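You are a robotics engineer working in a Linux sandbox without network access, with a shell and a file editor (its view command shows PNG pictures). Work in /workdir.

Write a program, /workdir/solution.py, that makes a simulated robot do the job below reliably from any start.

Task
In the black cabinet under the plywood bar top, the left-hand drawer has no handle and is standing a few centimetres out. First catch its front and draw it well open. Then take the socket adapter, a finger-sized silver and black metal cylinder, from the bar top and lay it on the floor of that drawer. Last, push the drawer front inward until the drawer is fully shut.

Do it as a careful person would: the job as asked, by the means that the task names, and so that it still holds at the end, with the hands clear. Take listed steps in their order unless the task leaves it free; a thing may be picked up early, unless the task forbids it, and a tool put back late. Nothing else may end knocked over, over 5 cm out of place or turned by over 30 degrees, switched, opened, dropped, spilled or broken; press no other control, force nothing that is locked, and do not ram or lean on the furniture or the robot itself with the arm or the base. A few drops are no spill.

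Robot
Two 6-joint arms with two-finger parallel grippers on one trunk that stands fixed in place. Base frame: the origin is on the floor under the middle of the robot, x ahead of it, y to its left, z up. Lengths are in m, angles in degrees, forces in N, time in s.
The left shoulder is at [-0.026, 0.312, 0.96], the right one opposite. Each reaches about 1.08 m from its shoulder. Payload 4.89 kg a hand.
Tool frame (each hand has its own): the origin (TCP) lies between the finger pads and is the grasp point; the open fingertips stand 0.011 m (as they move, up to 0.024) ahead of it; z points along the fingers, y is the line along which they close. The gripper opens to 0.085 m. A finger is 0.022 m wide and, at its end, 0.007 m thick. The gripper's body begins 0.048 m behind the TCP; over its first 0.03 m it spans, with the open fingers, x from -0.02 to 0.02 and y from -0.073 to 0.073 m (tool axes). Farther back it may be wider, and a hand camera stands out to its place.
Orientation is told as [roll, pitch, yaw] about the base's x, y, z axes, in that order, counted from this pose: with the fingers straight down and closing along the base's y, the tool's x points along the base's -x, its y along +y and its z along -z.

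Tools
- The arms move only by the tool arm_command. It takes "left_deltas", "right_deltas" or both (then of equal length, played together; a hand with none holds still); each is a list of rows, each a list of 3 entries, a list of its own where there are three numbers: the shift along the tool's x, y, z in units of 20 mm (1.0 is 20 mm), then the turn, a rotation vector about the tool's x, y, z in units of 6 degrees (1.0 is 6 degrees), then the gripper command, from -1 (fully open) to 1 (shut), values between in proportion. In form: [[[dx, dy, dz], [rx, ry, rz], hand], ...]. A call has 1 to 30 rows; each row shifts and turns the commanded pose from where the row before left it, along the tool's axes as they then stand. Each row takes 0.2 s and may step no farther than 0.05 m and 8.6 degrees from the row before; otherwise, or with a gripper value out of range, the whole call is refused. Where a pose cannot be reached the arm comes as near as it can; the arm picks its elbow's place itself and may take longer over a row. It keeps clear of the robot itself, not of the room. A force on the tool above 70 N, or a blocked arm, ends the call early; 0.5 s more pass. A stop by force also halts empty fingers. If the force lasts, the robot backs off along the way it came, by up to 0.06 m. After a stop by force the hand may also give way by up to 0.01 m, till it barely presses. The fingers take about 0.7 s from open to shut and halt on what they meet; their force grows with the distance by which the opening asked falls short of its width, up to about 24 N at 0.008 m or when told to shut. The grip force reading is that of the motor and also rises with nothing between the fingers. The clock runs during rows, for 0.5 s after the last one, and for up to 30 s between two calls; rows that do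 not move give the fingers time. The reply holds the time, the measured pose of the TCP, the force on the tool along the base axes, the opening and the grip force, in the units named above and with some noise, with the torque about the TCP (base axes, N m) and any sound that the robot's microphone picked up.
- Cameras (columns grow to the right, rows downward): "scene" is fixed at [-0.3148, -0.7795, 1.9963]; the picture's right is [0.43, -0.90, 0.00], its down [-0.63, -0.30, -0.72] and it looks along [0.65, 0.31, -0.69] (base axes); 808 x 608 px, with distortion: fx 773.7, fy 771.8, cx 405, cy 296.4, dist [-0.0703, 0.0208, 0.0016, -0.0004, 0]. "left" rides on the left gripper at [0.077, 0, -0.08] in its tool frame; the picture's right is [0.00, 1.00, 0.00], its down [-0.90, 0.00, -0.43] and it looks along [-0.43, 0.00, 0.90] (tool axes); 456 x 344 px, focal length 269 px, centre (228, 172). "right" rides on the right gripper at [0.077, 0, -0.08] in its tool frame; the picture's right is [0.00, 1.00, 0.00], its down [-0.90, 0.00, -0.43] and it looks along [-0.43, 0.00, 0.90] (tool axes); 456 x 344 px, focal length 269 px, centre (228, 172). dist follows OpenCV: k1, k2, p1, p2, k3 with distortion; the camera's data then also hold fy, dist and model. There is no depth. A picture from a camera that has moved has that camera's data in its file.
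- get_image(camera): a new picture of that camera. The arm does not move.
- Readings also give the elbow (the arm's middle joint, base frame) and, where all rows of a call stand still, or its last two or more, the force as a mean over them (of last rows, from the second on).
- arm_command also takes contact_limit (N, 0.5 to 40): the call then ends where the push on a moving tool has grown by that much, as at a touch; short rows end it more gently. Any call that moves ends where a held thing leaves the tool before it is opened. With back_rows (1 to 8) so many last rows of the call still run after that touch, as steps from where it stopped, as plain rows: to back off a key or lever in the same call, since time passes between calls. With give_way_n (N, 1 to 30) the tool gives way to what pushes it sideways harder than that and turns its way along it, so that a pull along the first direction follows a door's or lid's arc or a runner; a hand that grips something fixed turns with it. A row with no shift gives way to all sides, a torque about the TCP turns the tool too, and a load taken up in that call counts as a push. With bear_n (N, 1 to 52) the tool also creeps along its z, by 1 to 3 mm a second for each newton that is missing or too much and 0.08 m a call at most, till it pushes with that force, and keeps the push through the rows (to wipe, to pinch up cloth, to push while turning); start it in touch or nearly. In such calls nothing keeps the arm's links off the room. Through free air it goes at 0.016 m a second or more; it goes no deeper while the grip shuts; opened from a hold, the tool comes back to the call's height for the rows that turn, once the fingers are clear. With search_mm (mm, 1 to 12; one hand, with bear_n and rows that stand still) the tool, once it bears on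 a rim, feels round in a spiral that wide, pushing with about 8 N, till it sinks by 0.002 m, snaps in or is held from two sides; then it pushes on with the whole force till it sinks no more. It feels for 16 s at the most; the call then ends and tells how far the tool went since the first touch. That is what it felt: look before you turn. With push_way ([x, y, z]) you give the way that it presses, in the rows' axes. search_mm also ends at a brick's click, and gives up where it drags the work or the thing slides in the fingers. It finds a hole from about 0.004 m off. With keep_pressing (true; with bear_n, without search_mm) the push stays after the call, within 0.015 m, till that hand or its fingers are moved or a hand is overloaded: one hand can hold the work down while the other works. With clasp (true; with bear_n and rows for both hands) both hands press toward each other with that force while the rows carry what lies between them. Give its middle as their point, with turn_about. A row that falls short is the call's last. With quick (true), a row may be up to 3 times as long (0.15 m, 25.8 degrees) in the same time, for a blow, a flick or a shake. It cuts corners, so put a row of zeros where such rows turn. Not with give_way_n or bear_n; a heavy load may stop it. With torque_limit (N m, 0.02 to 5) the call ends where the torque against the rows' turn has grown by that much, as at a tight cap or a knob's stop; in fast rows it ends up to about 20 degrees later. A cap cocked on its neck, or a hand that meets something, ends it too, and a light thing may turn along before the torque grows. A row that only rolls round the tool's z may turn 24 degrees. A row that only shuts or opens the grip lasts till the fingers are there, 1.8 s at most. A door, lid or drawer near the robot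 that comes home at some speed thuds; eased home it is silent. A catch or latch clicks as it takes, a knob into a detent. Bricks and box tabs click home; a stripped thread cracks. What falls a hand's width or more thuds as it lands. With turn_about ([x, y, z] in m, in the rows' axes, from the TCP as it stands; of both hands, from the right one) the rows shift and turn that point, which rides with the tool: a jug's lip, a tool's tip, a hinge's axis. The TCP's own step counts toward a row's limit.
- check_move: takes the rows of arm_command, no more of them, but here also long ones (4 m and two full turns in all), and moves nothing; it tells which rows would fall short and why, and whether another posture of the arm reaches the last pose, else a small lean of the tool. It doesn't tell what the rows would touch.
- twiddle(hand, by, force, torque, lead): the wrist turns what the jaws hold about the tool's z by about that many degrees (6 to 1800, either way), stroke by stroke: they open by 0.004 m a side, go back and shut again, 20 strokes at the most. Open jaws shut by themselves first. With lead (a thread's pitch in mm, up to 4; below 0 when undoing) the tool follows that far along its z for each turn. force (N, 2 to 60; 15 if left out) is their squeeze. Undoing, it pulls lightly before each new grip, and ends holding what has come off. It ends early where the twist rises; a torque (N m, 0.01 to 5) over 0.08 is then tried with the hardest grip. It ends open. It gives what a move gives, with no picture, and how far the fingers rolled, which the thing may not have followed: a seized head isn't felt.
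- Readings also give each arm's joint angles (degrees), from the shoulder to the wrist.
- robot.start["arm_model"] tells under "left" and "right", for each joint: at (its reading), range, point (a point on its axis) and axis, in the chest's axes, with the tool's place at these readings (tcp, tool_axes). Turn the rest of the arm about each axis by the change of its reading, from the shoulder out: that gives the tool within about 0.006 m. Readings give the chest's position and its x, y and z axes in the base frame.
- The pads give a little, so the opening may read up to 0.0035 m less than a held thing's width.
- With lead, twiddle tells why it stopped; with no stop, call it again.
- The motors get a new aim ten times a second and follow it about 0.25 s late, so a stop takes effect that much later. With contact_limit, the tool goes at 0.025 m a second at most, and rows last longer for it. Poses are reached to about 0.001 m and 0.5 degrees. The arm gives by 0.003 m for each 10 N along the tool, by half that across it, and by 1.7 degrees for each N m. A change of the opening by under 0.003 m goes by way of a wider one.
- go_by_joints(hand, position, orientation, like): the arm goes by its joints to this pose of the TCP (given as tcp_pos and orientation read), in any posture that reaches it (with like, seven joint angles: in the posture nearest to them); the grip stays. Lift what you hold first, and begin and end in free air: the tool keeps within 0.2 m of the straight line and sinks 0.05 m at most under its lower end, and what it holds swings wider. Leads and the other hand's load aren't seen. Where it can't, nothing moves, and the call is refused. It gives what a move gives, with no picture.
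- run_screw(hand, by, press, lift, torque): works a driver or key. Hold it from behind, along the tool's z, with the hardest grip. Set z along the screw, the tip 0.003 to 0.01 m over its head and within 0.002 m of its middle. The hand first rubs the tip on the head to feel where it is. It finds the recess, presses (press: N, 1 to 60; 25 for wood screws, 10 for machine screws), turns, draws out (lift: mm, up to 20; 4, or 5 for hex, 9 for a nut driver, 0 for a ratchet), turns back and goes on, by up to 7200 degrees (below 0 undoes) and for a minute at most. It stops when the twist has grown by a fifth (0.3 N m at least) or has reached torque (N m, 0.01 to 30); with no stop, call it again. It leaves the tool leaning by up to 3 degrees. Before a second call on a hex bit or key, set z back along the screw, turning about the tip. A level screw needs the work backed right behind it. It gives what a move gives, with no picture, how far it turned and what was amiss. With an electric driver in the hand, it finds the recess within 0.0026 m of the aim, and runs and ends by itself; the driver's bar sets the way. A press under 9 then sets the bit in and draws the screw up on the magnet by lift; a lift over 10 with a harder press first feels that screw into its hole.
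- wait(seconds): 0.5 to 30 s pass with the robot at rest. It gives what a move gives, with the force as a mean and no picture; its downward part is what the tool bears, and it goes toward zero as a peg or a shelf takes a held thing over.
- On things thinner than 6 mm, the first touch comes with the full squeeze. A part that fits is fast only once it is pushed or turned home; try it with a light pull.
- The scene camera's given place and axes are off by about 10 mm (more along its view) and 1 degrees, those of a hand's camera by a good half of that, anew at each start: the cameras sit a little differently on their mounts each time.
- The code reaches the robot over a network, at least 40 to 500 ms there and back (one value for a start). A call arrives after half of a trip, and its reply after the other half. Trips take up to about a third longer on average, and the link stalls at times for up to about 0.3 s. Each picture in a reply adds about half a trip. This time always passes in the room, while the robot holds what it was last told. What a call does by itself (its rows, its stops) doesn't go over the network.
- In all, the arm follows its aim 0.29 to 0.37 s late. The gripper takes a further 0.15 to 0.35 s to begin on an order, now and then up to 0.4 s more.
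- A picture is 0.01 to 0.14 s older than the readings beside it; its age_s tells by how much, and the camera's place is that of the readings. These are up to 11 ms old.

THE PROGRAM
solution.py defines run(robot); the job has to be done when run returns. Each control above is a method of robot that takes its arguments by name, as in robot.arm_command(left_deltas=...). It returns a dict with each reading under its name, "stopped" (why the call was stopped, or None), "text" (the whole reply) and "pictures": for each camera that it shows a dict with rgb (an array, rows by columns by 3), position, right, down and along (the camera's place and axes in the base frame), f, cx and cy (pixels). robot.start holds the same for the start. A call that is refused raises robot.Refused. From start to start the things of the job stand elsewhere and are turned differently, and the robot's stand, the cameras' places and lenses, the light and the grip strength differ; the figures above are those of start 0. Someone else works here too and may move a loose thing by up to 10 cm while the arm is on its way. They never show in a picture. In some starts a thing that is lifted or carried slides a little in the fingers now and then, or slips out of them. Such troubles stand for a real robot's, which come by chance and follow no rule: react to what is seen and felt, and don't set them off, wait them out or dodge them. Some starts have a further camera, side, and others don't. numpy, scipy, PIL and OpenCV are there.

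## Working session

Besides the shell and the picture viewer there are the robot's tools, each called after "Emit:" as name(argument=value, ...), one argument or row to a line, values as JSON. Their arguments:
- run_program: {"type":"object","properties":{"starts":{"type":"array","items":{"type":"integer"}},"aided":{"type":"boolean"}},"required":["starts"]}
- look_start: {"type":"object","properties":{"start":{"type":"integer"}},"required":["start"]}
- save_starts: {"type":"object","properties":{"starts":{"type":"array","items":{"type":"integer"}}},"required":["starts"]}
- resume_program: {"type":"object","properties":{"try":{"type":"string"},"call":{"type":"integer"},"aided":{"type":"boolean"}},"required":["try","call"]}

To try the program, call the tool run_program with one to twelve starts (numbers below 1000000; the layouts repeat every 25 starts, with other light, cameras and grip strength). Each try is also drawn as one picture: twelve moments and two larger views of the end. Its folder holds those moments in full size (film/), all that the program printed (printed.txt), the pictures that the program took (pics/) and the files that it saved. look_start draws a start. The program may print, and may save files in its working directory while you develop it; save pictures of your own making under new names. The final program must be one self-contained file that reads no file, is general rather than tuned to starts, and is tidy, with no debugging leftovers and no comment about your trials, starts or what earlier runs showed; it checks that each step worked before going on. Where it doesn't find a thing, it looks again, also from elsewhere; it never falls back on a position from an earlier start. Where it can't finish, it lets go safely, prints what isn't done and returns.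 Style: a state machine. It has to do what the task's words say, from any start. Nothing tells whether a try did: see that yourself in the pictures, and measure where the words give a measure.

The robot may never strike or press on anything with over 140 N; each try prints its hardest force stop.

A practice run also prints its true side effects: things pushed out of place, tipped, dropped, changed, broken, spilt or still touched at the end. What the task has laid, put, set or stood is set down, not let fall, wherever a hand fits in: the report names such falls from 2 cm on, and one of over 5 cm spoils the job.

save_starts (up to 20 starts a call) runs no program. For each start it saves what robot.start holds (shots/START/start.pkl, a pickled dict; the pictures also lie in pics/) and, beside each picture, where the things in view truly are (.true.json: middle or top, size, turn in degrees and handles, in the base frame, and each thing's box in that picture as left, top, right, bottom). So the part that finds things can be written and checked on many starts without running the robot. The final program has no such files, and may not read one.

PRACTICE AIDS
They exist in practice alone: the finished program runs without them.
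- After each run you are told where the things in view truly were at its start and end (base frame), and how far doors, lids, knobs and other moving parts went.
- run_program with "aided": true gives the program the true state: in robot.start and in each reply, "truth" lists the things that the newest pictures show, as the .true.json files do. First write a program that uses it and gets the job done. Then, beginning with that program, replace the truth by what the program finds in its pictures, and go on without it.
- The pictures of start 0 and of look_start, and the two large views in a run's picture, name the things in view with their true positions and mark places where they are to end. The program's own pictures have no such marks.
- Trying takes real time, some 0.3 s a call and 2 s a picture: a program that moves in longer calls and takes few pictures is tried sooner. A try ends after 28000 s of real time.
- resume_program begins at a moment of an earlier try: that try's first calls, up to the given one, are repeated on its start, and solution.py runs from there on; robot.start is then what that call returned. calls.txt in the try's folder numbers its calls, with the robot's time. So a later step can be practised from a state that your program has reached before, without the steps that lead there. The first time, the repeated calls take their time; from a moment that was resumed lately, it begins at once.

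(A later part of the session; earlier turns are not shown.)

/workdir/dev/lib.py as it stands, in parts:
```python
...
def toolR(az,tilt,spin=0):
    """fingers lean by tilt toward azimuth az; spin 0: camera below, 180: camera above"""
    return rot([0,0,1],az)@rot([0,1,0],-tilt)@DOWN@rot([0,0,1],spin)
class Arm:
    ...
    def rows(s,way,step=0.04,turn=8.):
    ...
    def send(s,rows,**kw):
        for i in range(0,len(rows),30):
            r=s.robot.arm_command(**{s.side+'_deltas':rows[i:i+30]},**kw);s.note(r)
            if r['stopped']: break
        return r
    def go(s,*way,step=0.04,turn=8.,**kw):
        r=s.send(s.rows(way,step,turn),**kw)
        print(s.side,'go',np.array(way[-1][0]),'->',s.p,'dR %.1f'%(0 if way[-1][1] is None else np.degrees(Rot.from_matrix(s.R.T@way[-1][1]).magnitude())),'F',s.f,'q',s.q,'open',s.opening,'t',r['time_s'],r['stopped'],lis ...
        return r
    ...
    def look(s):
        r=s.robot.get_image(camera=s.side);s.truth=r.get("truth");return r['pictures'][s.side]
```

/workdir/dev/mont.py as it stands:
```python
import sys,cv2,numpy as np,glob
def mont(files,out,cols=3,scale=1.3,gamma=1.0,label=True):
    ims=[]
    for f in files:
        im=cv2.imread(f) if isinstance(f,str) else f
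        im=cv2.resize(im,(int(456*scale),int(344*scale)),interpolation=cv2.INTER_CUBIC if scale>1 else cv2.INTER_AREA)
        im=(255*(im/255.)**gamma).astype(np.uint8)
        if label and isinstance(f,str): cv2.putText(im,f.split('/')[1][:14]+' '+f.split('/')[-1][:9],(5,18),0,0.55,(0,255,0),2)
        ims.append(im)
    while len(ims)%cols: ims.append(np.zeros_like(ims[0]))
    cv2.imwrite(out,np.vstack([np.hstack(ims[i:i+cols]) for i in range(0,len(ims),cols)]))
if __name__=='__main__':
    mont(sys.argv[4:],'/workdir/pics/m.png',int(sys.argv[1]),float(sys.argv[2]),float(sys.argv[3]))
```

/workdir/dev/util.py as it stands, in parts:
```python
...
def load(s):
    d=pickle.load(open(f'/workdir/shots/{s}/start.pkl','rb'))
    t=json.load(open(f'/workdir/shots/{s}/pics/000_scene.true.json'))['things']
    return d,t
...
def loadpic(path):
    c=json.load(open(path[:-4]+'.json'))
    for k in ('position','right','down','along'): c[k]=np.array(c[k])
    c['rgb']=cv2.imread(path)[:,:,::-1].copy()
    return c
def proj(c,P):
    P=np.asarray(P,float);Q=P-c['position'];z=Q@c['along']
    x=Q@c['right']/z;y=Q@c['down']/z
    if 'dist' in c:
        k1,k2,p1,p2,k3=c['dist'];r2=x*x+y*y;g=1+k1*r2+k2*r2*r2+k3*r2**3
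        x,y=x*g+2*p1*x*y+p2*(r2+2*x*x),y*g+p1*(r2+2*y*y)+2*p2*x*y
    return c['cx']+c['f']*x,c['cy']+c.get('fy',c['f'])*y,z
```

View /workdir/pics/z.png

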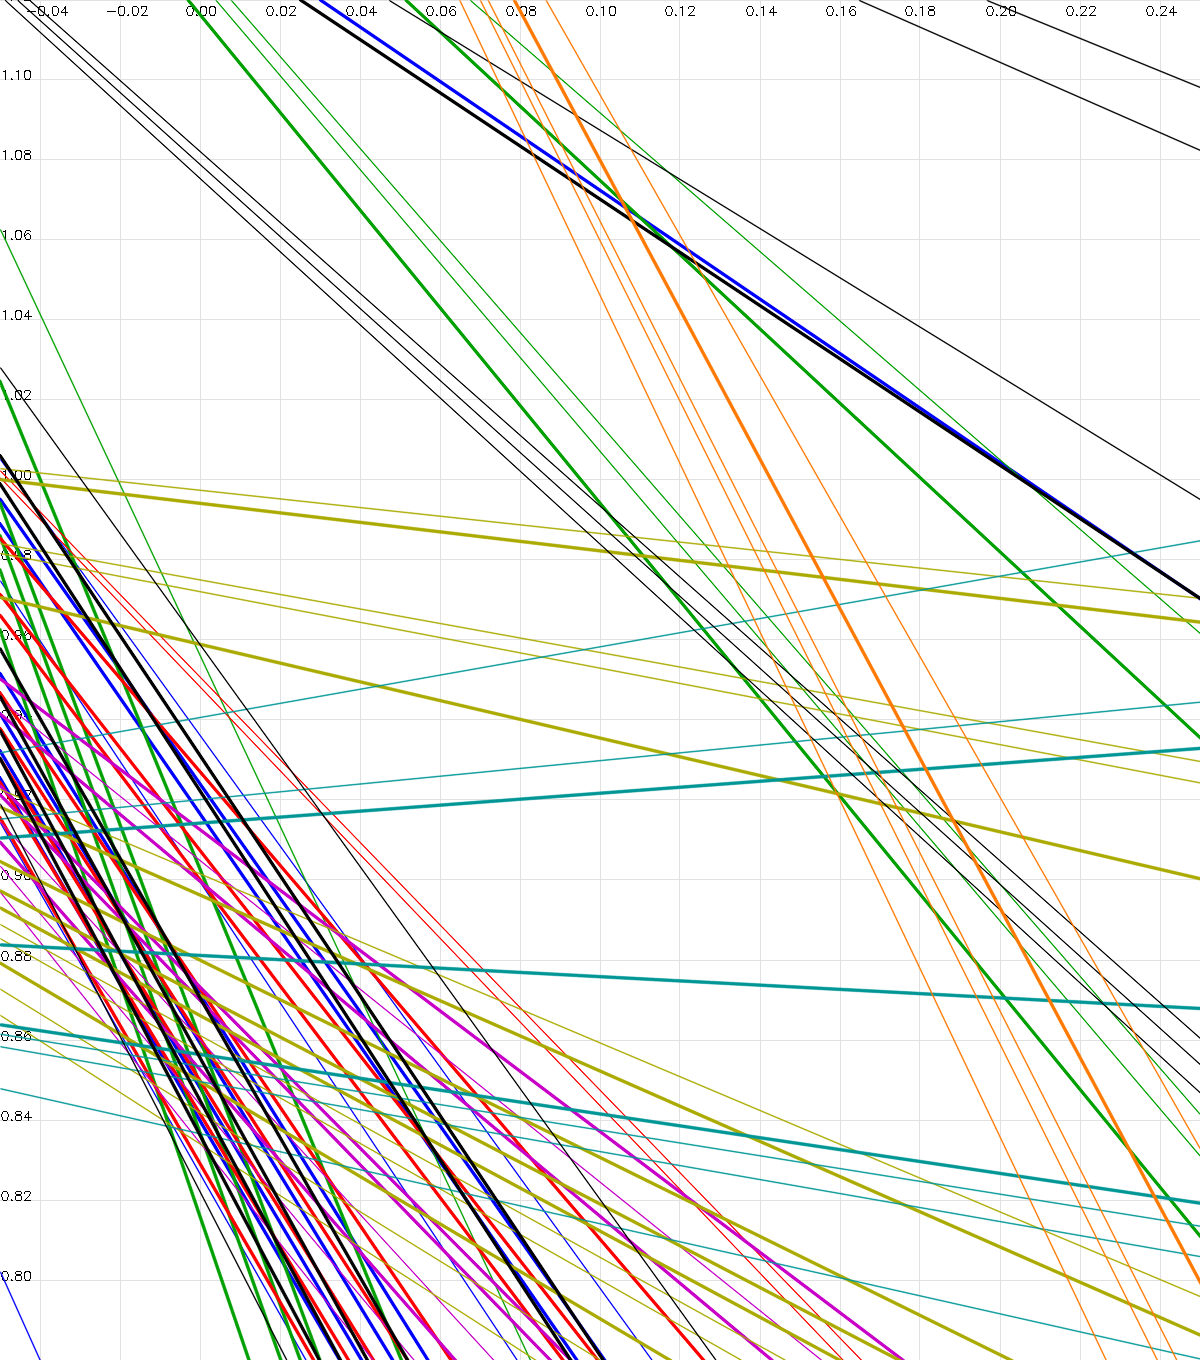

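```bash
cd /workdir; cat > dev/ex2.py <<'E'
def run(robot):
    t=robot.start['truth']
    h=np.array(t[0]['handles'][0]);h[2]=0
    ad=np.array(t[1]['centre'])
    L=Arm(robot,'left');Rr=Arm(robot,'right')
    log=[]
    def shot(a,p,R):
        r=a.go((p,R));pic=a.look();log.append((a.side,a.p,a.R,a.q,pic))
        return r
    Rr.go(([0.3,-0.5,1.3],None))
    R=toolR(0,20);a=R[:,2]
    L.grip=1.
    mid=h+[0.031,0,0.866]
    shot(L,mid-a*0.12,R)
    shot(L,mid-a*0.04,R)
    r=L.go((mid+a*0.022,R),contact_limit=5);print(r['text'])
    L.look();robot.get_image(camera='scene')
    p=L.p.copy()
    for d in (0.02,0.04,0.1,0.2,0.28):
        r=L.go((p-[d,0,0],R),contact_limit=25);print(r['truth'][0] if r['truth'] else None)
    print(r['text'])
    L.look()
    L.go((L.p+[0.008,0,0],R),(L.p+[0.008,0,0]-a*0.08,R))
    L.grip=-1.
    shot(L,h+[-0.16,0,1.05],toolR(0,0));print(L.truth)
    shot(L,h+[-0.13,0,0.95],toolR(0,-15))
    shot(L,h+[-0.1,0,1.05],toolR(0,-15))
    shot(L,h+[-0.13,0,0.88],toolR(0,0))
    robot.get_image(camera='scene')
    L.grip=1.
    R=toolR(0,30)
    L.go((h+[-0.2,0,0.97],R),(h+[-0.33,0,0.95],R),(h+[-0.33,0,0.84],R))
    L.look()
    for d in (-0.28,-0.2,-0.1,0,0.06):
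        r=L.go((h+[d,0,0.84],R),contact_limit=20)
    print(r['text'])
    L.look()
    L.go((L.p-[0.05,0,0],R))
    L.grip=-1.
    shot(L,h+[-0.1,0.1,1.05],toolR(0,0))
    pickle.dump(log,open('log.pkl','wb'))
E
cat dev/lib.py dev/ex2.py > solution.py
```

```text
(no output)
```

Emit:
run_program(
  starts=[3],
  aided=true,
)

```text
start 3: the program ran to its end; ended at 62 s after 35 calls; force stops 0; side effects: none; picture: runs/005_start3/film.png
truly, at the start (base frame, m): far black cabinet left drawer middle [0.877, 0.134, 0.749], slid to 0.06 (shut 0.0, open 0.36); socket adapter middle [0.941, 0.237, 1.091], turned -132.0 degrees; far black cabinet left drawer floor top [0.907, 0.132, 0.722], turned -90.0 degrees
truly, at the end (base frame, m): far black cabinet left drawer middle [0.937, 0.134, 0.749], slid to -0.0 (shut 0.0, open 0.36); socket adapter middle [0.941, 0.237, 1.091], turned -132.0 degrees; bar clamp release button middle [0.848, 0.2, 0.927], slid to -0.0 (shut 0.0, open 0.004); bar clamp jaw middle [0.878, 0.175, 0.927], slid to 0.0 (shut -0.08, open 0.1); bar clamp trigger middle [0.898, 0.119, 0.927], slid to -0.0 (shut 0.0, open 0.01); bar clamp middle [0.89, -0.031, 0.927], turned -176.0 degrees; bar clamp trigger middle [0.896, 0.041, 0.927], slid to -0.0 (shut 0.0, open 0.01); bar clamp middle [0.906, 0.192, 0.927], turned 3.0 degrees; bar clamp jaw middle [0.917, -0.014, 0.927], slid to 0.0 (shut -0.08, open 0.1)
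truly, parts that move: far black cabinet left drawer slides from 0 (shut) to 360 (open) mm: 60 at the start, -0 to 60 on the way, -0 at the end; bar clamp release button slides from 0 (shut) to 4 (open) mm: -0 at the start, -0 to -0 on the way, -0 at the end; bar clamp jaw slides from -80 (shut) to 100 (open) mm: 0 at the start, 0 to 0 on the way, 0 at the end; bar clamp trigger slides from 0 (shut) to 10 (open) mm: -0 at the start, -0 to -0 on the way, -0 at the end; far black cabinet left door turns from 0 (shut) to 105 (open) degrees: 0 at the start, 0 to 0 on the way, 0 at the end
849 t 32.4 None []
left go [0.565 0.132 0.88 ] -> [0.5653 0.1321 0.8791] dR 0.2 F [ 0.6 -0.3  0.6] q [ 16.3  21.1   0.  105.8 126.9  89.9  16.5] open 0.0849 t 34.6 None []
left go [0.365 0.132 0.84 ] -> [0.3651 0.1329 0.8399] dR 0.2 F [ 0.  -1.  -0.7] q [ 34.4  12.4   0.  147.8 185.8 106.6  30.6] open 0.0 t 38.2 None []
left go [0.415 0.132 0.84 ] -> [0.4151 0.1316 0.8397] dR 0.2 F [-0.1 -0.7  0.5] q [ 29.9  15.6   0.  143.  185.3 104.6  26.4] open 0.0 t 41.4 None []
left go [0.495 0.132 0.84 ] -> [0.4955 0.1335 0.839 ] dR 0.3 F [ 0.2  0.4 -0.1] q [ 23.8  20.7   0.  134.5 183.1 101.4  21.1] open 0.0 t 45.4 None []
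left go [0.595 0.132 0.84 ] -> [0.5964 0.1316 0.8403] dR 0.2 F [-0.7 -0.1  0.1] q [ 19.5  27.5   0.  121.1 177.1  99.8  17. ] open 0.0 t 50.2 None []
left go [0.695 0.132 0.84 ] -> [0.6928 0.1304 0.8397] dR 0.3 F [-3.7  0.8  0. ] q [ 16.4  34.8   0.  106.8 170.4  98.3  14.2] open 0.0 t 55.0 None []
left go [0.755 0.132 0.84 ] -> [0.7268 0.1306 0.8398] dR 0.4 F [-3.1  0.2  0.3] q [ 15.3  37.5   0.  101.5 167.9  97.3  13.4] open 0.0 t 57.6 stopped in row 2 (left hand): the force on the tool changed by as much as was asked; the commanded pose now lies on the row's line, as far along as the tool got []
time_s: 57.6
left_tcp_pos: [0.7268, 0.1306, 0.8398]
left_orientation: [-0.3, -29.7, 0.0]
left_ft_force: [-3.1, 0.2, 0.3]
left_wrist_torque: [0.03, 0.01, 0.0]
left_opening: 0.0
left_gripper_force: 31.6
left_joint angles: [15.3, 37.5, 0.0, 101.5, 167.9, 97.3, 13.4]
left_elbow: [0.3092, 0.3462, 1.2976]
right_tcp_pos: [0.299, -0.4987, 1.3001]
right_orientation: [0.0, 0.0, 0.0]
right_ft_force: [0.4, 0.3, 0.2]
right_wrist_torque: [0.0, -0.03, 0.0]
right_opening: 0.0855
right_gripper_force: 0.0
right_joint angles: [-50.4, -30.3, 0.0, 87.0, 56.7, 90.0, -50.4]
right_elbow: [-0.0691, -0.2514, 1.3277]
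left joints allow a turn about the tool's z of: [180.0, -160.0]
chest position: [0.0001, 0.0, 0.9599]
chest axes: [[1.0, 0.0, 0.0], [0.0, 1.0, 0.0], [0.0, 0.0, 1.0]]
head pan, tilt: [-4.6, 45.3]
heard: thud
stopped in row 2 (left hand): the force on the tool changed by as much as was asked; the commanded pose now lies on the row's line, as far along as the tool got
left go [0.6768 0.1306 0.8398] -> [0.677  0.1319 0.8397] dR 0.5 F [-0.5 -0.1  0.1] q [ 16.7  33.6   0.  109.8 172.8  98.5  14.4] open 0.0 t 59.1 None []
left go [0.595 0.232 1.05 ] -> [0.5949 0.2314 1.0508] dR 0.2 F [ 0.   0.1 -0.4] q [  5.7   9.2   0.   93.6 103.   89.8   5.5] open 0.0852 t 61.3 None []
```

```bash
cd /workdir; grep -E "^left go|^\{" runs/005_start3/printed.txt | cut -c1-260 | head -20; python3 dev/mont.py 3 1.0 0.75 $(ls runs/005_start3/pics/*_left.png | tail -n +2 | head -6)
```

```text
left go [0.685  0.132  0.9788] -> [0.6848 0.1328 0.9793] dR 0.2 F [-0.7  1.1  0.4] q [ 15.2  21.6   0.   95.9 136.7  95.   14.2] open 0.0001 t 6.0 None []
left go [0.7123 0.132  0.9036] -> [0.7097 0.1321 0.9056] dR 0.3 F [-9.  -0.3  4. ] q [ 14.7  29.6   0.   96.3 145.1  94.9  14.1] open 0.0001 t 7.8 None []
left go [0.7335 0.132  0.8453] -> [0.7098 0.1319 0.9031] dR 0.4 F [-3.6  0.   0.6] q [ 14.7  29.8   0.   96.3 145.2  94.9  14.2] open 0.0001 t 9.3 stopped in row 1 (left hand): the force on the tool changed by as much as was asked; the commanded pose now lies 
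left go [0.6898 0.1319 0.9031] -> [0.6918 0.1326 0.9049] dR 0.6 F [ 0.2 -0.8  0.8] q [ 15.1  27.7   0.   99.8 147.4  95.   14. ] open 0.0001 t 11.5 None []
{'name': 'far black cabinet left drawer', 'centre': [0.877, 0.134, 0.749], 'handles': [[0.695, 0.132, 0.695]], 'moves': 'slides', 'axis': [-1.0, 0.0, 0.0], 'now': 0.06, 'shut_open': [0.0, 0.36]}
left go [0.6698 0.1319 0.9031] -> [0.6699 0.1313 0.9027] dR 0.4 F [-0.5 -0.6 -0.5] q [ 16.   26.    0.  102.7 147.8  95.9  15.2] open 0.0001 t 13.2 None []
{'name': 'far black cabinet left drawer', 'centre': [0.877, 0.134, 0.749], 'handles': [[0.695, 0.132, 0.695]], 'moves': 'slides', 'axis': [-1.0, 0.0, 0.0], 'now': 0.06, 'shut_open': [0.0, 0.36]}
left go [0.6098 0.1319 0.9031] -> [0.6093 0.1324 0.9034] dR 0.3 F [ 0.2  0.4 -0.3] q [ 17.4  19.9   0.  112.  151.1  95.7  16.3] open 0.0001 t 16.4 None []
{'name': 'far black cabinet left drawer', 'centre': [0.877, 0.134, 0.749], 'handles': [[0.695, 0.132, 0.695]], 'moves': 'slides', 'axis': [-1.0, 0.0, 0.0], 'now': 0.06, 'shut_open': [0.0, 0.36]}
left go [0.5098 0.1319 0.9031] -> [0.5103 0.1309 0.9026] dR 0.3 F [ 0.6 -0.5 -0.5] q [ 21.5  10.6   0.  124.9 154.4  97.2  20.6] open 0.0001 t 21.2 None []
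{'name': 'far black cabinet left drawer', 'centre': [0.877, 0.134, 0.749], 'handles': [[0.695, 0.132, 0.695]], 'moves': 'slides', 'axis': [-1.0, 0.0, 0.0], 'now': 0.06, 'shut_open': [0.0, 0.36]}
left go [0.4298 0.1319 0.9031] -> [0.4298 0.1315 0.9035] dR 0.5 F [ 0.1  0.3 -0.1] q [ 26.    2.7   0.  133.7 154.3  98.7  24.3] open 0.0001 t 25.3 None []
{'name': 'far black cabinet left drawer', 'centre': [0.877, 0.134, 0.749], 'handles': [[0.695, 0.132, 0.695]], 'moves': 'slides', 'axis': [-1.0, 0.0, 0.0], 'now': 0.06, 'shut_open': [0.0, 0.36]}
left go [0.4104 0.1315 0.9787] -> [0.4101 0.1325 0.9787] dR 0.2 F [ 0.3  0.6 -0.5] q [ 27.2  -8.1   0.  129.7 139.6  99.1  26. ] open 0.0001 t 27.3 None []
left go [0.535 0.132 1.05 ] -> [0.5349 0.1321 1.05  ] dR 0.4 F [-0.5 -0.3  0.1] q [ 17.1   7.7   0.   95.4 103.1  89.7  17.3] open 0.0849 t 28.9 None []
left go [0.565 0.132 0.95 ] -> [0.5652 0.1327 0.9496] dR 0.3 F [-0.7  0.7  0.9] q [14.7 22.3  0.  89.3 97.  86.3 14. ] open 0.0849 t 30.7 None []
left go [0.595 0.132 1.05 ] -> [0.5948 0.131  1.0511] dR 0.2 F [0.5 0.4 0.1] q [14.2 22.6  0.  73.6 81.7 86.5 13.6] open 0.0849 t 32.4 None []
left go [0.565 0.132 0.88 ] -> [0.5653 0.1321 0.8791] dR 0.2 F [ 0.6 -0.3  0.6] q [ 16.3  21.1   0.  105.8 126.9  89.9  16.5] open 0.0849 t 34.6 None []
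left go [0.365 0.132 0.84 ] -> [0.3651 0.1329 0.8399] dR 0.2 F [ 0.  -1.  -0.7] q [ 34.4  12.4   0.  147.8 185.8 106.6  30.6] open 0.0 t 38.2 None []
left go [0.415 0.132 0.84 ] -> [0.4151 0.1316 0.8397] dR 0.2 F [-0.1 -0.7  0.5] q [ 29.9  15.6   0.  143.  185.3 104.6  26.4] open 0.0 t 41.4 None []
```

View /workdir/pics/m.png

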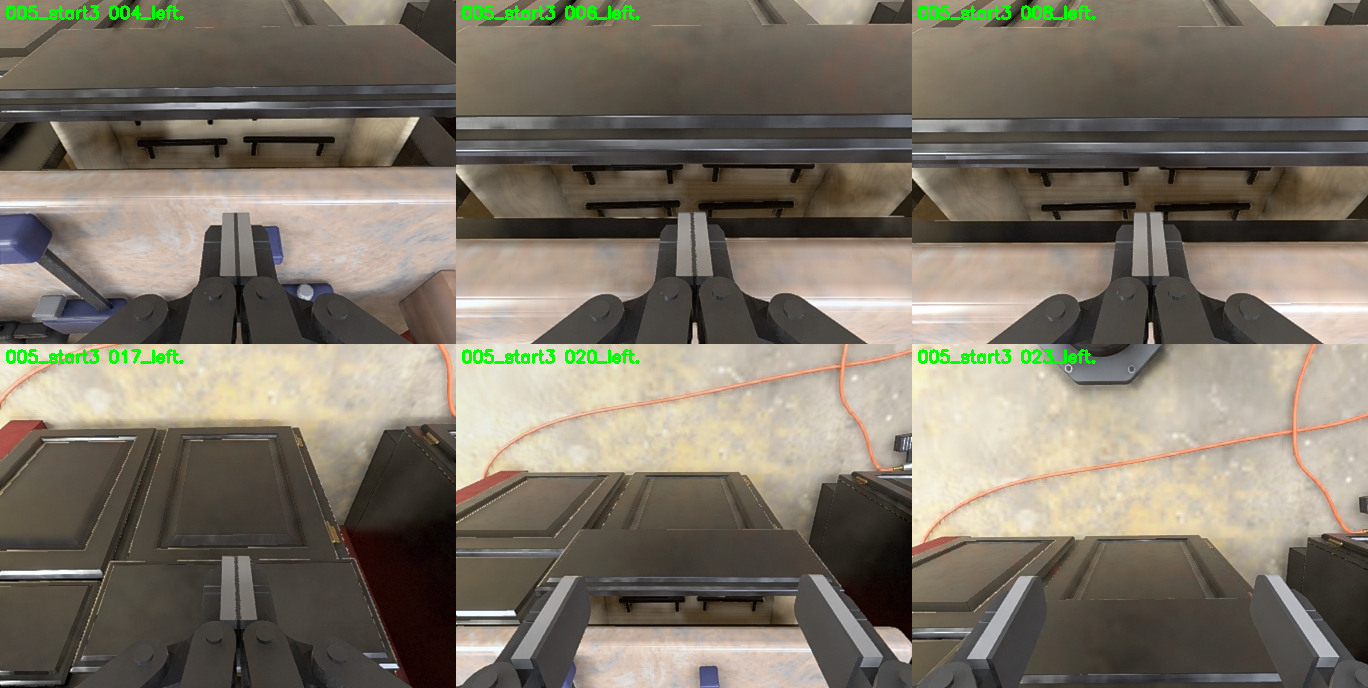

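```bash
cd /workdir; cat > dev/f1.py <<'E'
import sys;sys.path.insert(0,'/workdir/dev')
from util import *
c=loadpic('runs/004_start3/pics/027_left.png')
cam=dict(position=np.array([0.077,0,-0.08]),right=np.array([0,1.,0]),down=np.array([-0.9026,0,-0.4304]),along=np.array([-0.4304,0,0.9026]),f=c['f'],cx=228,cy=172)
im=cv2.resize(c['rgb'][200:,:,::-1],None,fx=4,fy=4,interpolation=cv2.INTER_CUBIC)
for s in (-1,1):
    pts=[(0.011,s*0.0495,-0.0265),(0.011,s*0.0495,0.011),(0.011,s*0.0425,0.011),(-0.011,s*0.0425,0.011),(-0.011,s*0.0425,-0.0265)]
    u,v,_=proj(cam,pts)
    cv2.polylines(im,[np.int32(np.c_[u+0.5,v-200+0.5]*4)],False,(0,0,255),1)
cv2.imwrite('pics/z.png',im)
for s in range(25):
    d,t=load(s);print(s,[(d['pictures'][k]['f'],d['pictures'][k]['cx'],d['pictures'][k]['cy'],d['pictures'][k]['rgb'].shape[:2],'dist' in d['pictures'][k]) for k in ('left','right')],d['left_opening']) if s<4 or d['pictures']['left']['f']!=269 else 0
E
python3 dev/f1.py
```

```text
0 [(269.0, 228.0, 172.0, (344, 456), False), (269.0, 228.0, 172.0, (344, 456), False)] 0.0852
1 [(269.0, 228.0, 172.0, (344, 456), False), (269.0, 228.0, 172.0, (344, 456), False)] 0.0851
2 [(269.0, 228.0, 172.0, (344, 456), False), (269.0, 228.0, 172.0, (344, 456), False)] 0.0851
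3 [(269.0, 228.0, 172.0, (344, 456), False), (269.0, 228.0, 172.0, (344, 456), False)] 0.0853
```

View /workdir/pics/z.png

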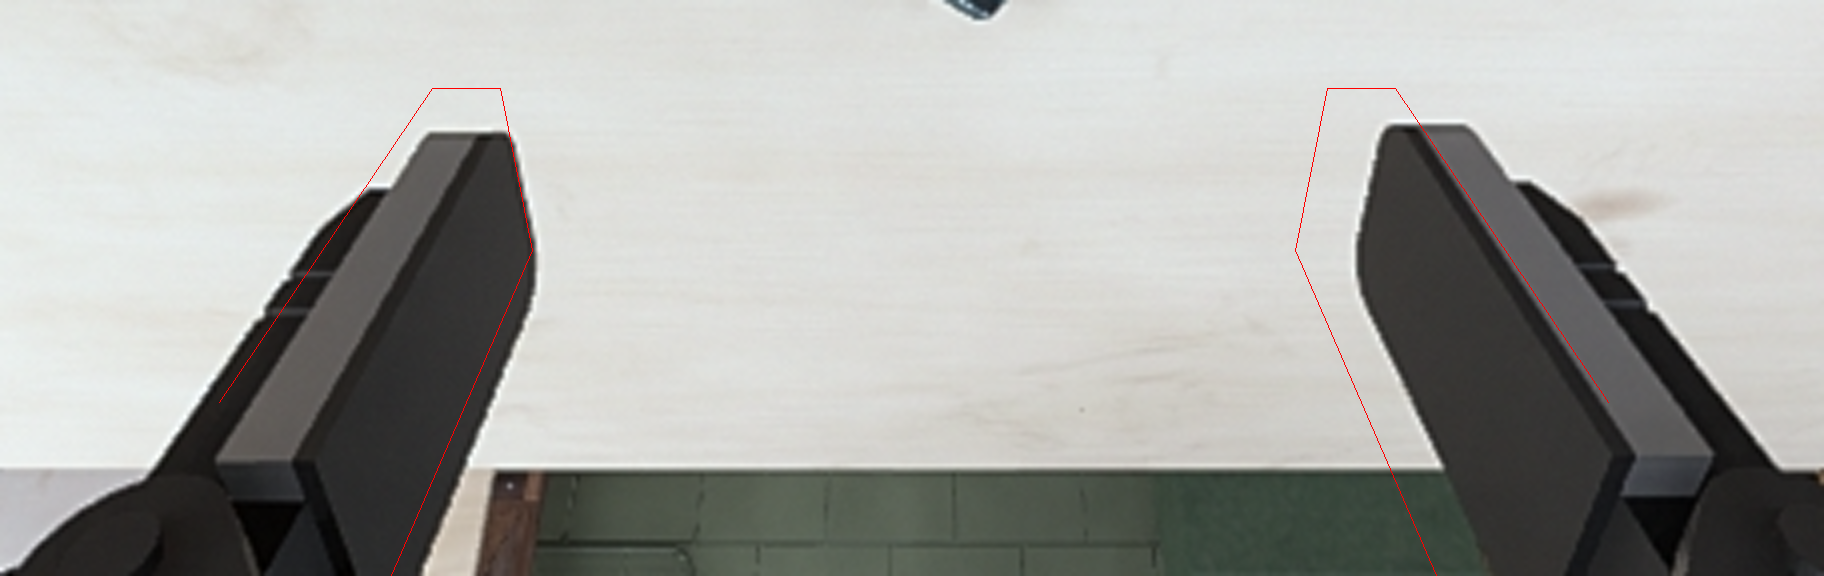

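```bash
cd /workdir; cat > dev/ba.py <<'E'
import sys;sys.path.insert(0,'/workdir/dev')
from util import *
import glob
from scipy.spatial.transform import Rotation as Rot
from scipy.optimize import least_squares
def bundle(cs,fixf=False,verbose=True):
    sift=cv2.SIFT_create(contrastThreshold=0.012)
    mask=np.full((344,456),255,np.uint8);mask[215:,:150]=0;mask[215:,310:]=0
    ks=[]
    for c in cs:
        g=cv2.cvtColor(c['rgb'],cv2.COLOR_RGB2GRAY);g=(255*(g/255.)**0.7).astype(np.uint8)
        k,d=sift.detectAndCompute(g,mask);ks.append((np.array([x.pt for x in k])-0.25,d))
    M=[]
    for i in range(len(cs)):
        for j in range(i):
            for a,b in cv2.BFMatcher().knnMatch(ks[i][1],ks[j][1],k=2):
                if a.distance<0.7*b.distance: M.append((i,j,*ks[i][0][a.queryIdx],*ks[j][0][a.trainIdx]))
    M=np.array(M);I=M[:,0].astype(int);J=M[:,1].astype(int)
    A=np.array([np.c_[c['right'],c['down'],c['along']] for c in cs]);O=np.array([c['position'] for c in cs])
    def res(x):
        R=A@Rot.from_rotvec(x[3:6]).as_matrix();o=O+A@x[:3];f=269*(1+x[6])
        def rays(k,uv):
            n=(uv-[227.5,171.5])/f
            n=n*(1+x[7]*(n**2).sum(1,keepdims=True))
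            d=np.einsum('nij,nj->ni',R[k],np.c_[n,np.ones(len(k))]);return d/np.linalg.norm(d,axis=1,keepdims=True)
        d1=rays(I,M[:,2:4]);d2=rays(J,M[:,4:6]);b=o[I]-o[J]
        n1=np.cross(b,d1);n2=np.cross(b,d2);e=(n1*d2).sum(1)
        return np.r_[269*e/np.sqrt((n1**2).sum(1)+(n2**2).sum(1)+1e-9),x[:3]/0.02*0.3,x[6:]*(1e4 if fixf else 1)]
    x=np.zeros(8)
    for sc in (3,1,0.4):
        s=least_squares(res,x,loss='cauchy',f_scale=sc,x_scale=0.01);x=s.x
    r=res(x)[:len(M)];cov=np.linalg.inv(s.jac.T@s.jac)*0.3**2
    if verbose: print(len(M),'inl',(abs(r)<1).mean().round(2),'med',np.median(abs(r)).round(2),'t mm',x[:3]*1e3,'r deg',np.degrees(x[3:6]),'f,k',x[6:],'sd',np.sqrt(np.diag(cov))*[1e3,1e3,1e3,57,57,57,1,1])
    return x
if __name__=='__main__':
    fs=sorted(glob.glob('runs/004_start3/pics/*_left.png'))+sorted(glob.glob('runs/005_start3/pics/*_left.png'))[5:9]
    cs=[loadpic(f) for f in fs]
    bundle(cs);bundle(cs,True)
E
python3 dev/ba.py
```

```text
9606 inl 0.9 med 0.1 t mm [-0.2206 -1.6882  6.3599] r deg [-0.2166 -0.4409  0.4319] f,k [0.0006 0.0001] sd [0.3061 0.3668 0.4712 0.0128 0.0115 0.0079 0.0005 0.0005]
9606 inl 0.9 med 0.1 t mm [-0.2679 -1.8109  6.793 ] r deg [-0.2256 -0.4379  0.4321] f,k [0. 0.] sd [0.2881 0.3213 0.169  0.0095 0.011  0.0078 0.     0.    ]
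```

```bash
cd /workdir; cat > dev/f1.py <<'E'
import sys;sys.path.insert(0,'/workdir/dev')
from util import *
from scipy.spatial.transform import Rotation as Rot
from scipy import ndimage as ndi
c=loadpic('runs/004_start3/pics/027_left.png')
log=pickle.load(open('runs/004_start3/log.pkl','rb'))
side,p,R,q,pic=log[10]
print('cam in tool',R.T@(pic['position']-p),R.T@np.c_[pic['right'],pic['down'],pic['along']])
A=np.c_[[0,1.,0],[-0.9026,0,-0.4304],[-0.4304,0,0.9026]]
t=np.array([-0.27,-1.81,6.79])/1e3;Rr=A@Rot.from_rotvec(np.radians([-0.2256,-0.4379,0.4321])).as_matrix()
cam=dict(position=np.array([0.077,0,-0.08])+A@t,right=Rr[:,0],down=Rr[:,1],along=Rr[:,2],f=c['f'],cx=227.5,cy=171.5)
im=cv2.resize(c['rgb'][200:,:,::-1],None,fx=4,fy=4,interpolation=cv2.INTER_CUBIC)
g=c['rgb'].astype(float).mean(2)
for s in (-1,1):
    pts=np.array([(0.011,s*0.0495,-0.0265),(0.011,s*0.0495,0.011),(0.011,s*0.0425,0.011),(-0.011,s*0.0425,0.011),(-0.011,s*0.0425,-0.0265)])
    u,v,_=proj(cam,pts)
    cv2.polylines(im,[np.int32(np.c_[u+0.5,v-200+0.5]*4)],False,(0,0,255),1)
    for k in range(4):
        a=np.array([u[k],v[k]]);b=np.array([u[k+1],v[k+1]]);n=np.array([b[1]-a[1],a[0]-b[0]]);n/=np.linalg.norm(n);n*=-s
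        out=[]
        for f in np.linspace(0.1,0.9,9):
            d=np.arange(-6,6.01,0.1);P=a+(b-a)*f+d[:,None]*n
            pr=ndi.map_coordinates(g,[P[:,1],P[:,0]],order=3);gr=np.diff(pr);out.append(round(d[np.argmax(gr)]+0.05,1))
        print(s,k,np.array(out))
cv2.imwrite('pics/z.png',im)
E
python3 dev/f1.py
```

```text
cam in tool [ 0.0751  0.0002 -0.0808] [[-0.001  -0.9032 -0.4292]
 [ 1.     -0.0016  0.0015]
 [-0.0021 -0.4292  0.9032]]
-1 0 [ 4.5  4.5  4.4  4.1  4.   3.9  2.6 -0.8 -5.2]
-1 1 [-6.  -4.2 -3.9 -3.9 -3.9 -3.9 -3.9 -3.9 -4. ]
-1 2 [3.5 5.6 5.5 5.1 5.  5.1 5.  5.  4.1]
-1 3 [ 4.1  3.8  4.1  4.4  4.8  4.7  4.8 -6.  -6. ]
1 0 [4.7 4.8 4.5 4.3 4.1 3.9 3.3 4.4 4.2]
1 1 [-3.4 -3.4 -3.4 -3.4 -3.4 -3.3 -4.  -5.4 -2.1]
1 2 [-5.2 -4.5 -4.5 -4.4 -4.3 -4.4 -4.4 -4.8 -5.8]
1 3 [-5.5 -5.8 -6.  -6.  -6.  -6.  -6.  -6.  -6. ]
```

View /workdir/pics/z.png

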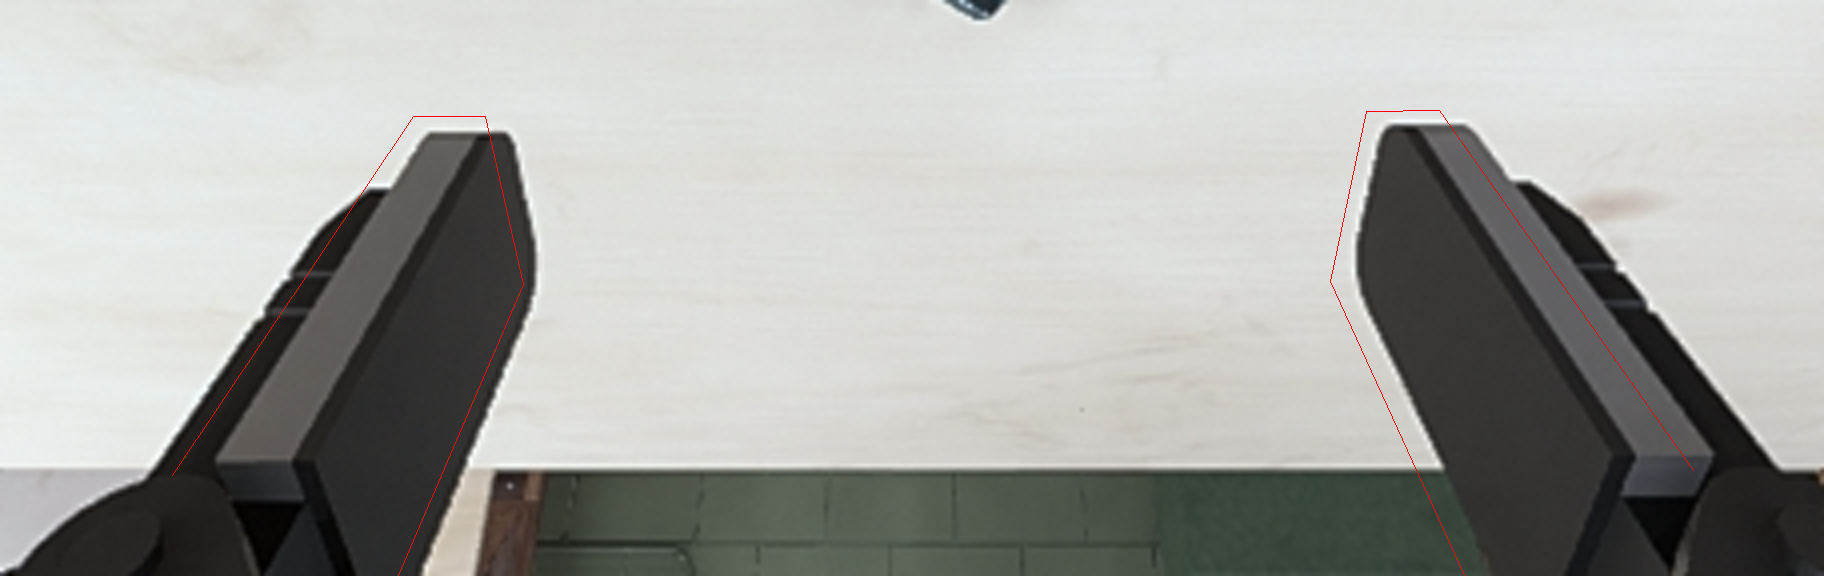

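```bash
cd /workdir; python3 - <<'E'
s=open('dev/lib.py').read()
s=s.replace("r=s.send(s.rows(way,step,turn),**kw)","r=s.send(s.rows(way,step,turn)+[[[0,0,0],[0,0,0],s.grip]]*3,**kw)")
open('dev/lib.py','w').write(s)
E
cat > dev/ex3.py <<'E'
def run(robot):
    t=robot.start['truth']
    h=np.array(t[0]['handles'][0]);h[2]=0
    ad=np.array(t[1]['centre'])
    sd='left' if h[1]>0 else 'right';sg=1 if sd=='left' else -1
    L=Arm(robot,sd);Rr=Arm(robot,'right' if sg>0 else 'left')
    log=[]
    def shot(a,p,R):
        r=a.go((p,R));pic=a.look();log.append((a.side,a.p,a.R,a.q,pic))
        return r
    Rr.go(([0.3,-0.5*sg,1.3],None))
    shot(L,h+[0.08,0,1.25],toolR(0,20))
    shot(L,h+[-0.1,0.1,1.2],toolR(0,0))
    shot(L,h+[-0.1,0.1,1.1],toolR(40,0))
    shot(L,h+[-0.1,0.1,1.05],toolR(-40,0))
    shot(L,h+[-0.05,0.1,1.05],toolR(0,10,80))
    shot(L,h+[-0.05,0.1,1.05],toolR(0,10,-80))
    shot(L,h+[-0.2,0.1,1.05],toolR(0,30))
    shot(L,h+[-0.12,0.1,0.95],toolR(0,45))
    shot(L,h+[-0.1,0.1,0.86],toolR(0,50))
    shot(L,h+[-0.03,0.1,1.0],toolR(0,10))
    R=toolR(0,30,90*sg);a=R[:,2];n=np.array([np.cos(np.pi/6),0,np.sin(np.pi/6)])
    edge=h+[0.012,0,0.853]
    tcp=edge+n*(0.008-0.0425)-a*0.011
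    shot(L,tcp-a*0.06,R)
    r=L.go((tcp+a*0.012,R),contact_limit=4)
    L.look();robot.get_image(camera='scene')
    if r['stopped']: 
        L.go((tcp-a*0.06,R));pickle.dump(log,open('log.pkl','wb'));return
    p=L.p.copy()
    for d in (0.02,0.04,0.1,0.2,0.29):
        r=L.go((p-[d,0,0],R),step=0.01);print(r['truth'][0] if r['truth'] else None)
    L.look()
    L.go((L.p+[0.008,0,0],R),(L.p+[0.008,0,0]-a*0.08,R))
    shot(L,h+[-0.16,0,1.05],toolR(0,0));print(L.truth)
    shot(L,h+[-0.13,0,0.95],toolR(0,-15))
    shot(L,h+[-0.1,0,1.05],toolR(0,-15))
    shot(L,h+[-0.13,0,0.88],toolR(0,0))
    robot.get_image(camera='scene')
    pickle.dump(log,open('log.pkl','wb'))
E
cat dev/lib.py dev/ex3.py > solution.py
```

```text
(no output)
```

Emit:
run_program(
  starts=[3,5],
  aided=true,
)

```text
start 3: the program ran to its end; ended at 75 s after 42 calls; force stops 0; side effects: none; picture: runs/006_start3/film.png
truly, at the start (base frame, m): far black cabinet left drawer middle [0.877, 0.134, 0.749], slid to 0.06 (shut 0.0, open 0.36); socket adapter middle [0.941, 0.237, 1.091], turned -132.0 degrees; far black cabinet left drawer floor top [0.907, 0.132, 0.722], turned -90.0 degrees
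truly, at the end (base frame, m): far black cabinet left drawer middle [0.597, 0.134, 0.749], slid to 0.3397 (shut 0.0, open 0.36); socket adapter middle [0.941, 0.237, 1.091], turned -132.0 degrees; far black cabinet left drawer floor top [0.627, 0.132, 0.722], turned -90.0 degrees; drawer pull middle [0.564, 0.063, 0.727], turned -89.0 degrees; drawer pull middle [0.561, 0.213, 0.727], turned -91.0 degrees; drawer pull middle [0.636, 0.059, 0.727], turned -88.0 degrees; drawer pull middle [0.504, 0.057, 0.727], turned -90.0 degrees; drawer pull middle [0.638, 0.212, 0.727], turned -88.0 degrees; drawer pull middle [0.496, 0.211, 0.727], turned -88.0 degrees; drawer pull middle [0.693, 0.056, 0.727], turned -92.0 degrees; drawer pull middle [0.697, 0.21, 0.727], turned -88.0 degrees; bar clamp middle [0.89, -0.031, 0.927], turned -176.0 degrees; bar clamp jaw middle [0.878, 0.175, 0.927], slid to 0.0 (shut -0.08, open 0.1); bar clamp trigger middle [0.898, 0.119, 0.927], slid to -0.0 (shut 0.0, open 0.01); bar clamp trigger middle [0.896, 0.041, 0.927], slid to -0.0 (shut 0.0, open 0.01); bar clamp jaw middle [0.917, -0.014, 0.927], slid to 0.0 (shut -0.08, open 0.1)
truly, parts that move: far black cabinet left drawer slides from 0 (shut) to 360 (open) mm: 60 at the start, 60 to 339.7 on the way, 339.7 at the end; bar clamp release button slides from 0 (shut) to 4 (open) mm: -0 at the start, -0 to -0 on the way, -0 at the end; bar clamp jaw slides from -80 (shut) to 100 (open) mm: 0 at the start, 0 to 0 on the way, 0 at the end; bar clamp trigger slides from 0 (shut) to 10 (open) mm: -0 at the start, -0 to -0 on the way, -0 at the end
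, 0.022], 'yaw': -132.0, 'tilt': 0, 'foot_top_z': [1.08, 1.102]}, {'name': 'far black cabinet left drawer floor', 'top': [0.627, 0.132, 0.722], 'size': [0.321, 0.34], 'yaw': -90.0}, {'name': 'drawer pull', 'centre': [0.564, 0.063, 0.727], 'size': [0.13, 0.034, 0.01], 'yaw': -89.0, 'tilt': 0, 'foot_top_z': [0.722, 0.732]}, {'name': 'drawer pull', 'centre': [0.561, 0.213, 0.727], 'size': [0.13, 0.034, 0.01], 'yaw': -91.0, 'tilt': 0, 'foot_top_z': [0.722, 0.732]}, {'name': 'drawer pull', 'centre': [0.504, 0.057, 0.727], 'size': [0.13, 0.034, 0.01], 'yaw': -90.0, 'tilt': 0, 'foot_top_z': [0.722, 0.732]}, {'name': 'drawer pull', 'centre': [0.496, 0.211, 0.727], 'size': [0.13, 0.034, 0.01], 'yaw': -88.0, 'tilt': 0, 'foot_top_z': [0.722, 0.732]}, {'name': 'bar clamp', 'centre': [0.89, -0.031, 0.927], 'size': [0.305, 0.082, 0.026], 'yaw': -176.0, 'tilt': 0, 'foot_top_z': [0.914, 0.94]}, {'name': 'bar clamp release button', 'centre': [0.848, 0.2, 0.927], 'moves': 'slides', 'axis': [1.0, 0.05, 0.0], 'now': -0.0, 'shut_open': [0.0, 0.004]}, {'name': 'drawer pull', 'centre': [0.636, 0.059, 0.727], 'size': [0.13, 0.034, 0.01], 'yaw': -88.0, 'tilt': 0, 'foot_top_z': [0.722, 0.732]}, {'name': 'drawer pull', 'centre': [0.638, 0.212, 0.727], 'size': [0.13, 0.034, 0.01], 'yaw': -88.0, 'tilt': 0, 'foot_top_z': [0.722, 0.732]}, {'name': 'drawer pull', 'centre': [0.693, 0.056, 0.727], 'size': [0.13, 0.034, 0.01], 'yaw': -92.0, 'tilt': 0, 'foot_top_z': [0.722, 0.732]}, {'name': 'drawer pull', 'centre': [0.697, 0.21, 0.727], 'size': [0.13, 0.034, 0.01], 'yaw': -88.0, 'tilt': 0, 'foot_top_z': [0.722, 0.732]}, {'name': 'bar clamp jaw', 'centre': [0.878, 0.175, 0.927], 'moves': 'slides', 'axis': [1.0, 0.05, 0.0], 'now': 0.0, 'shut_open': [-0.08, 0.1]}, {'name': 'bar clamp trigger', 'centre': [0.898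, 0.119, 0.927], 'moves': 'slides', 'axis': [-1.0, -0.05, 0.0], 'now': -0.0, 'shut_open': [0.0, 0.01]}, {'name': 'bar clamp trigger', 'centre': [0.896, 0.041, 0.927], 'moves': 'slides', 'axis': [1.0, 0.07, 0.0], 'now': -0.0, 'shut_open': [0.0, 0.01]}]
left go [0.565 0.132 0.95 ] -> [0.5646 0.134  0.9496] dR 0.2 F [ 0.2 -0.5  0.4] q [14.6 22.1  0.  89.7 97.3 86.2 14. ] open 0.0853 t 68.8 None []
left go [0.595 0.132 1.05 ] -> [0.5955 0.1306 1.0493] dR 0.2 F [ 0.1  0.  -0.6] q [14.2 22.7  0.  73.7 82.  86.3 13.7] open 0.0853 t 71.2 None []
left go [0.565 0.132 0.88 ] -> [0.5643 0.1317 0.8812] dR 0.2 F [ 0.5  0.  -0.6] q [ 16.4  20.8   0.  105.7 126.4  90.   16.4] open 0.0853 t 74.0 None []

start 5: the program ran to its end; ended at 70 s after 42 calls; force stops 0; side effects: none; picture: runs/006_start5/film.png
truly, at the start (base frame, m): far black cabinet left drawer middle [0.777, -0.066, 0.749], slid to 0.06 (shut 0.0, open 0.36); socket adapter middle [0.951, -0.343, 1.091], turned -27.0 degrees; far black cabinet left drawer floor top [0.807, -0.067, 0.722], turned -90.0 degrees
truly, at the end (base frame, m): far black cabinet left drawer middle [0.5, -0.066, 0.749], slid to 0.3369 (shut 0.0, open 0.36); socket adapter middle [0.951, -0.343, 1.091], turned -27.0 degrees; far black cabinet left drawer floor top [0.53, -0.067, 0.722], turned -90.0 degrees; drawer pull middle [0.466, -0.137, 0.727], turned -89.0 degrees; drawer pull middle [0.464, 0.014, 0.727], turned -91.0 degrees; drawer pull middle [0.539, -0.141, 0.727], turned -88.0 degrees; drawer pull middle [0.407, -0.143, 0.727], turned -90.0 degrees; drawer pull middle [0.541, 0.012, 0.727], turned -88.0 degrees; drawer pull middle [0.399, 0.011, 0.727], turned -88.0 degrees; drawer pull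 middle [0.596, -0.144, 0.727], turned -92.0 degrees; drawer pull middle [0.6, 0.011, 0.727], turned -88.0 degrees; bar clamp middle [0.79, -0.2, 0.927], turned -176.0 degrees; bar clamp release button middle [0.748, 0.031, 0.927], slid to -0.0 (shut 0.0, open 0.004); bar clamp jaw middle [0.778, 0.006, 0.927], slid to 0.0 (shut -0.08, open 0.1); bar clamp trigger middle [0.798, -0.049, 0.927], slid to -0.0 (shut 0.0, open 0.01); bar clamp trigger middle [0.796, -0.127, 0.927], slid to -0.0 (shut 0.0, open 0.01)
truly, parts that move: far black cabinet left drawer slides from 0 (shut) to 360 (open) mm: 60 at the start, 60 to 336.9 on the way, 336.9 at the end; bar clamp release button slides from 0 (shut) to 4 (open) mm: -0 at the start, -0 to -0 on the way, -0 at the end; bar clamp trigger slides from 0 (shut) to 10 (open) mm: -0 at the start, -0 to -0 on the way, -0 at the end; bar clamp jaw slides from -80 (shut) to 100 (open) mm: 0 at the start, 0 to 0 on the way, 0 at the end
0, 'foot_top_z': [1.08, 1.102]}, {'name': 'far black cabinet left drawer floor', 'top': [0.53, -0.067, 0.722], 'size': [0.321, 0.34], 'yaw': -90.0}, {'name': 'bar clamp', 'centre': [0.79, -0.2, 0.927], 'size': [0.305, 0.082, 0.026], 'yaw': -176.0, 'tilt': 0, 'foot_top_z': [0.914, 0.94]}, {'name': 'drawer pull', 'centre': [0.466, -0.137, 0.727], 'size': [0.13, 0.034, 0.01], 'yaw': -89.0, 'tilt': 0, 'foot_top_z': [0.722, 0.732]}, {'name': 'drawer pull', 'centre': [0.407, -0.143, 0.727], 'size': [0.13, 0.034, 0.01], 'yaw': -90.0, 'tilt': 0, 'foot_top_z': [0.722, 0.732]}, {'name': 'drawer pull', 'centre': [0.464, 0.014, 0.727], 'size': [0.13, 0.034, 0.01], 'yaw': -91.0, 'tilt': 0, 'foot_top_z': [0.722, 0.732]}, {'name': 'drawer pull', 'centre': [0.399, 0.011, 0.727], 'size': [0.13, 0.034, 0.01], 'yaw':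 -88.0, 'tilt': 0, 'foot_top_z': [0.722, 0.732]}, {'name': 'drawer pull', 'centre': [0.539, -0.141, 0.727], 'size': [0.13, 0.034, 0.01], 'yaw': -88.0, 'tilt': 0, 'foot_top_z': [0.722, 0.732]}, {'name': 'drawer pull', 'centre': [0.541, 0.012, 0.727], 'size': [0.13, 0.034, 0.01], 'yaw': -88.0, 'tilt': 0, 'foot_top_z': [0.722, 0.732]}, {'name': 'bar clamp release button', 'centre': [0.748, 0.031, 0.927], 'moves': 'slides', 'axis': [1.0, 0.05, 0.0], 'now': -0.0, 'shut_open': [0.0, 0.004]}, {'name': 'drawer pull', 'centre': [0.596, -0.144, 0.727], 'size': [0.13, 0.034, 0.01], 'yaw': -92.0, 'tilt': 0, 'foot_top_z': [0.722, 0.732]}, {'name': 'drawer pull', 'centre': [0.6, 0.011, 0.727], 'size': [0.13, 0.034, 0.01], 'yaw': -88.0, 'tilt': 0, 'foot_top_z': [0.722, 0.732]}, {'name': 'bar clamp jaw', 'centre': [0.778, 0.006, 0.927], 'moves': 'slides', 'axis': [1.0, 0.05, 0.0], 'now': 0.0, 'shut_open': [-0.08, 0.1]}, {'name': 'bar clamp trigger', 'centre': [0.798, -0.049, 0.927], 'moves': 'slides', 'axis': [-1.0, -0.05, 0.0], 'now': -0.0, 'shut_open': [0.0, 0.01]}, {'name': 'bar clamp trigger', 'centre': [0.796, -0.127, 0.927], 'moves': 'slides', 'axis': [1.0, 0.07, 0.0], 'now': -0.0, 'shut_open': [0.0, 0.01]}]
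right go [ 0.465 -0.067  0.95 ] -> [ 0.4639 -0.0661  0.9465] dR 0.3 F [ 0.9 -0.9  0.1] q [ 23.8  16.    0.   98.8 101.   83.7  23.1] open 0.0853 t 64.7 None []
right go [ 0.495 -0.067  1.05 ] -> [ 0.4944 -0.0651  1.0523] dR 0.2 F [ 0.   0.3 -0.8] q [22.9 15.3  0.  83.5 84.7 84.2 22.2] open 0.0853 t 66.8 None []
right go [ 0.465 -0.067  0.88 ] -> [ 0.4641 -0.0656  0.8848] dR 0.4 F [ 0.1  0.  -0.9] q [ 26.8  15.3   0.  113.2 128.8  90.   26.8] open 0.0853 t 69.3 None []
```

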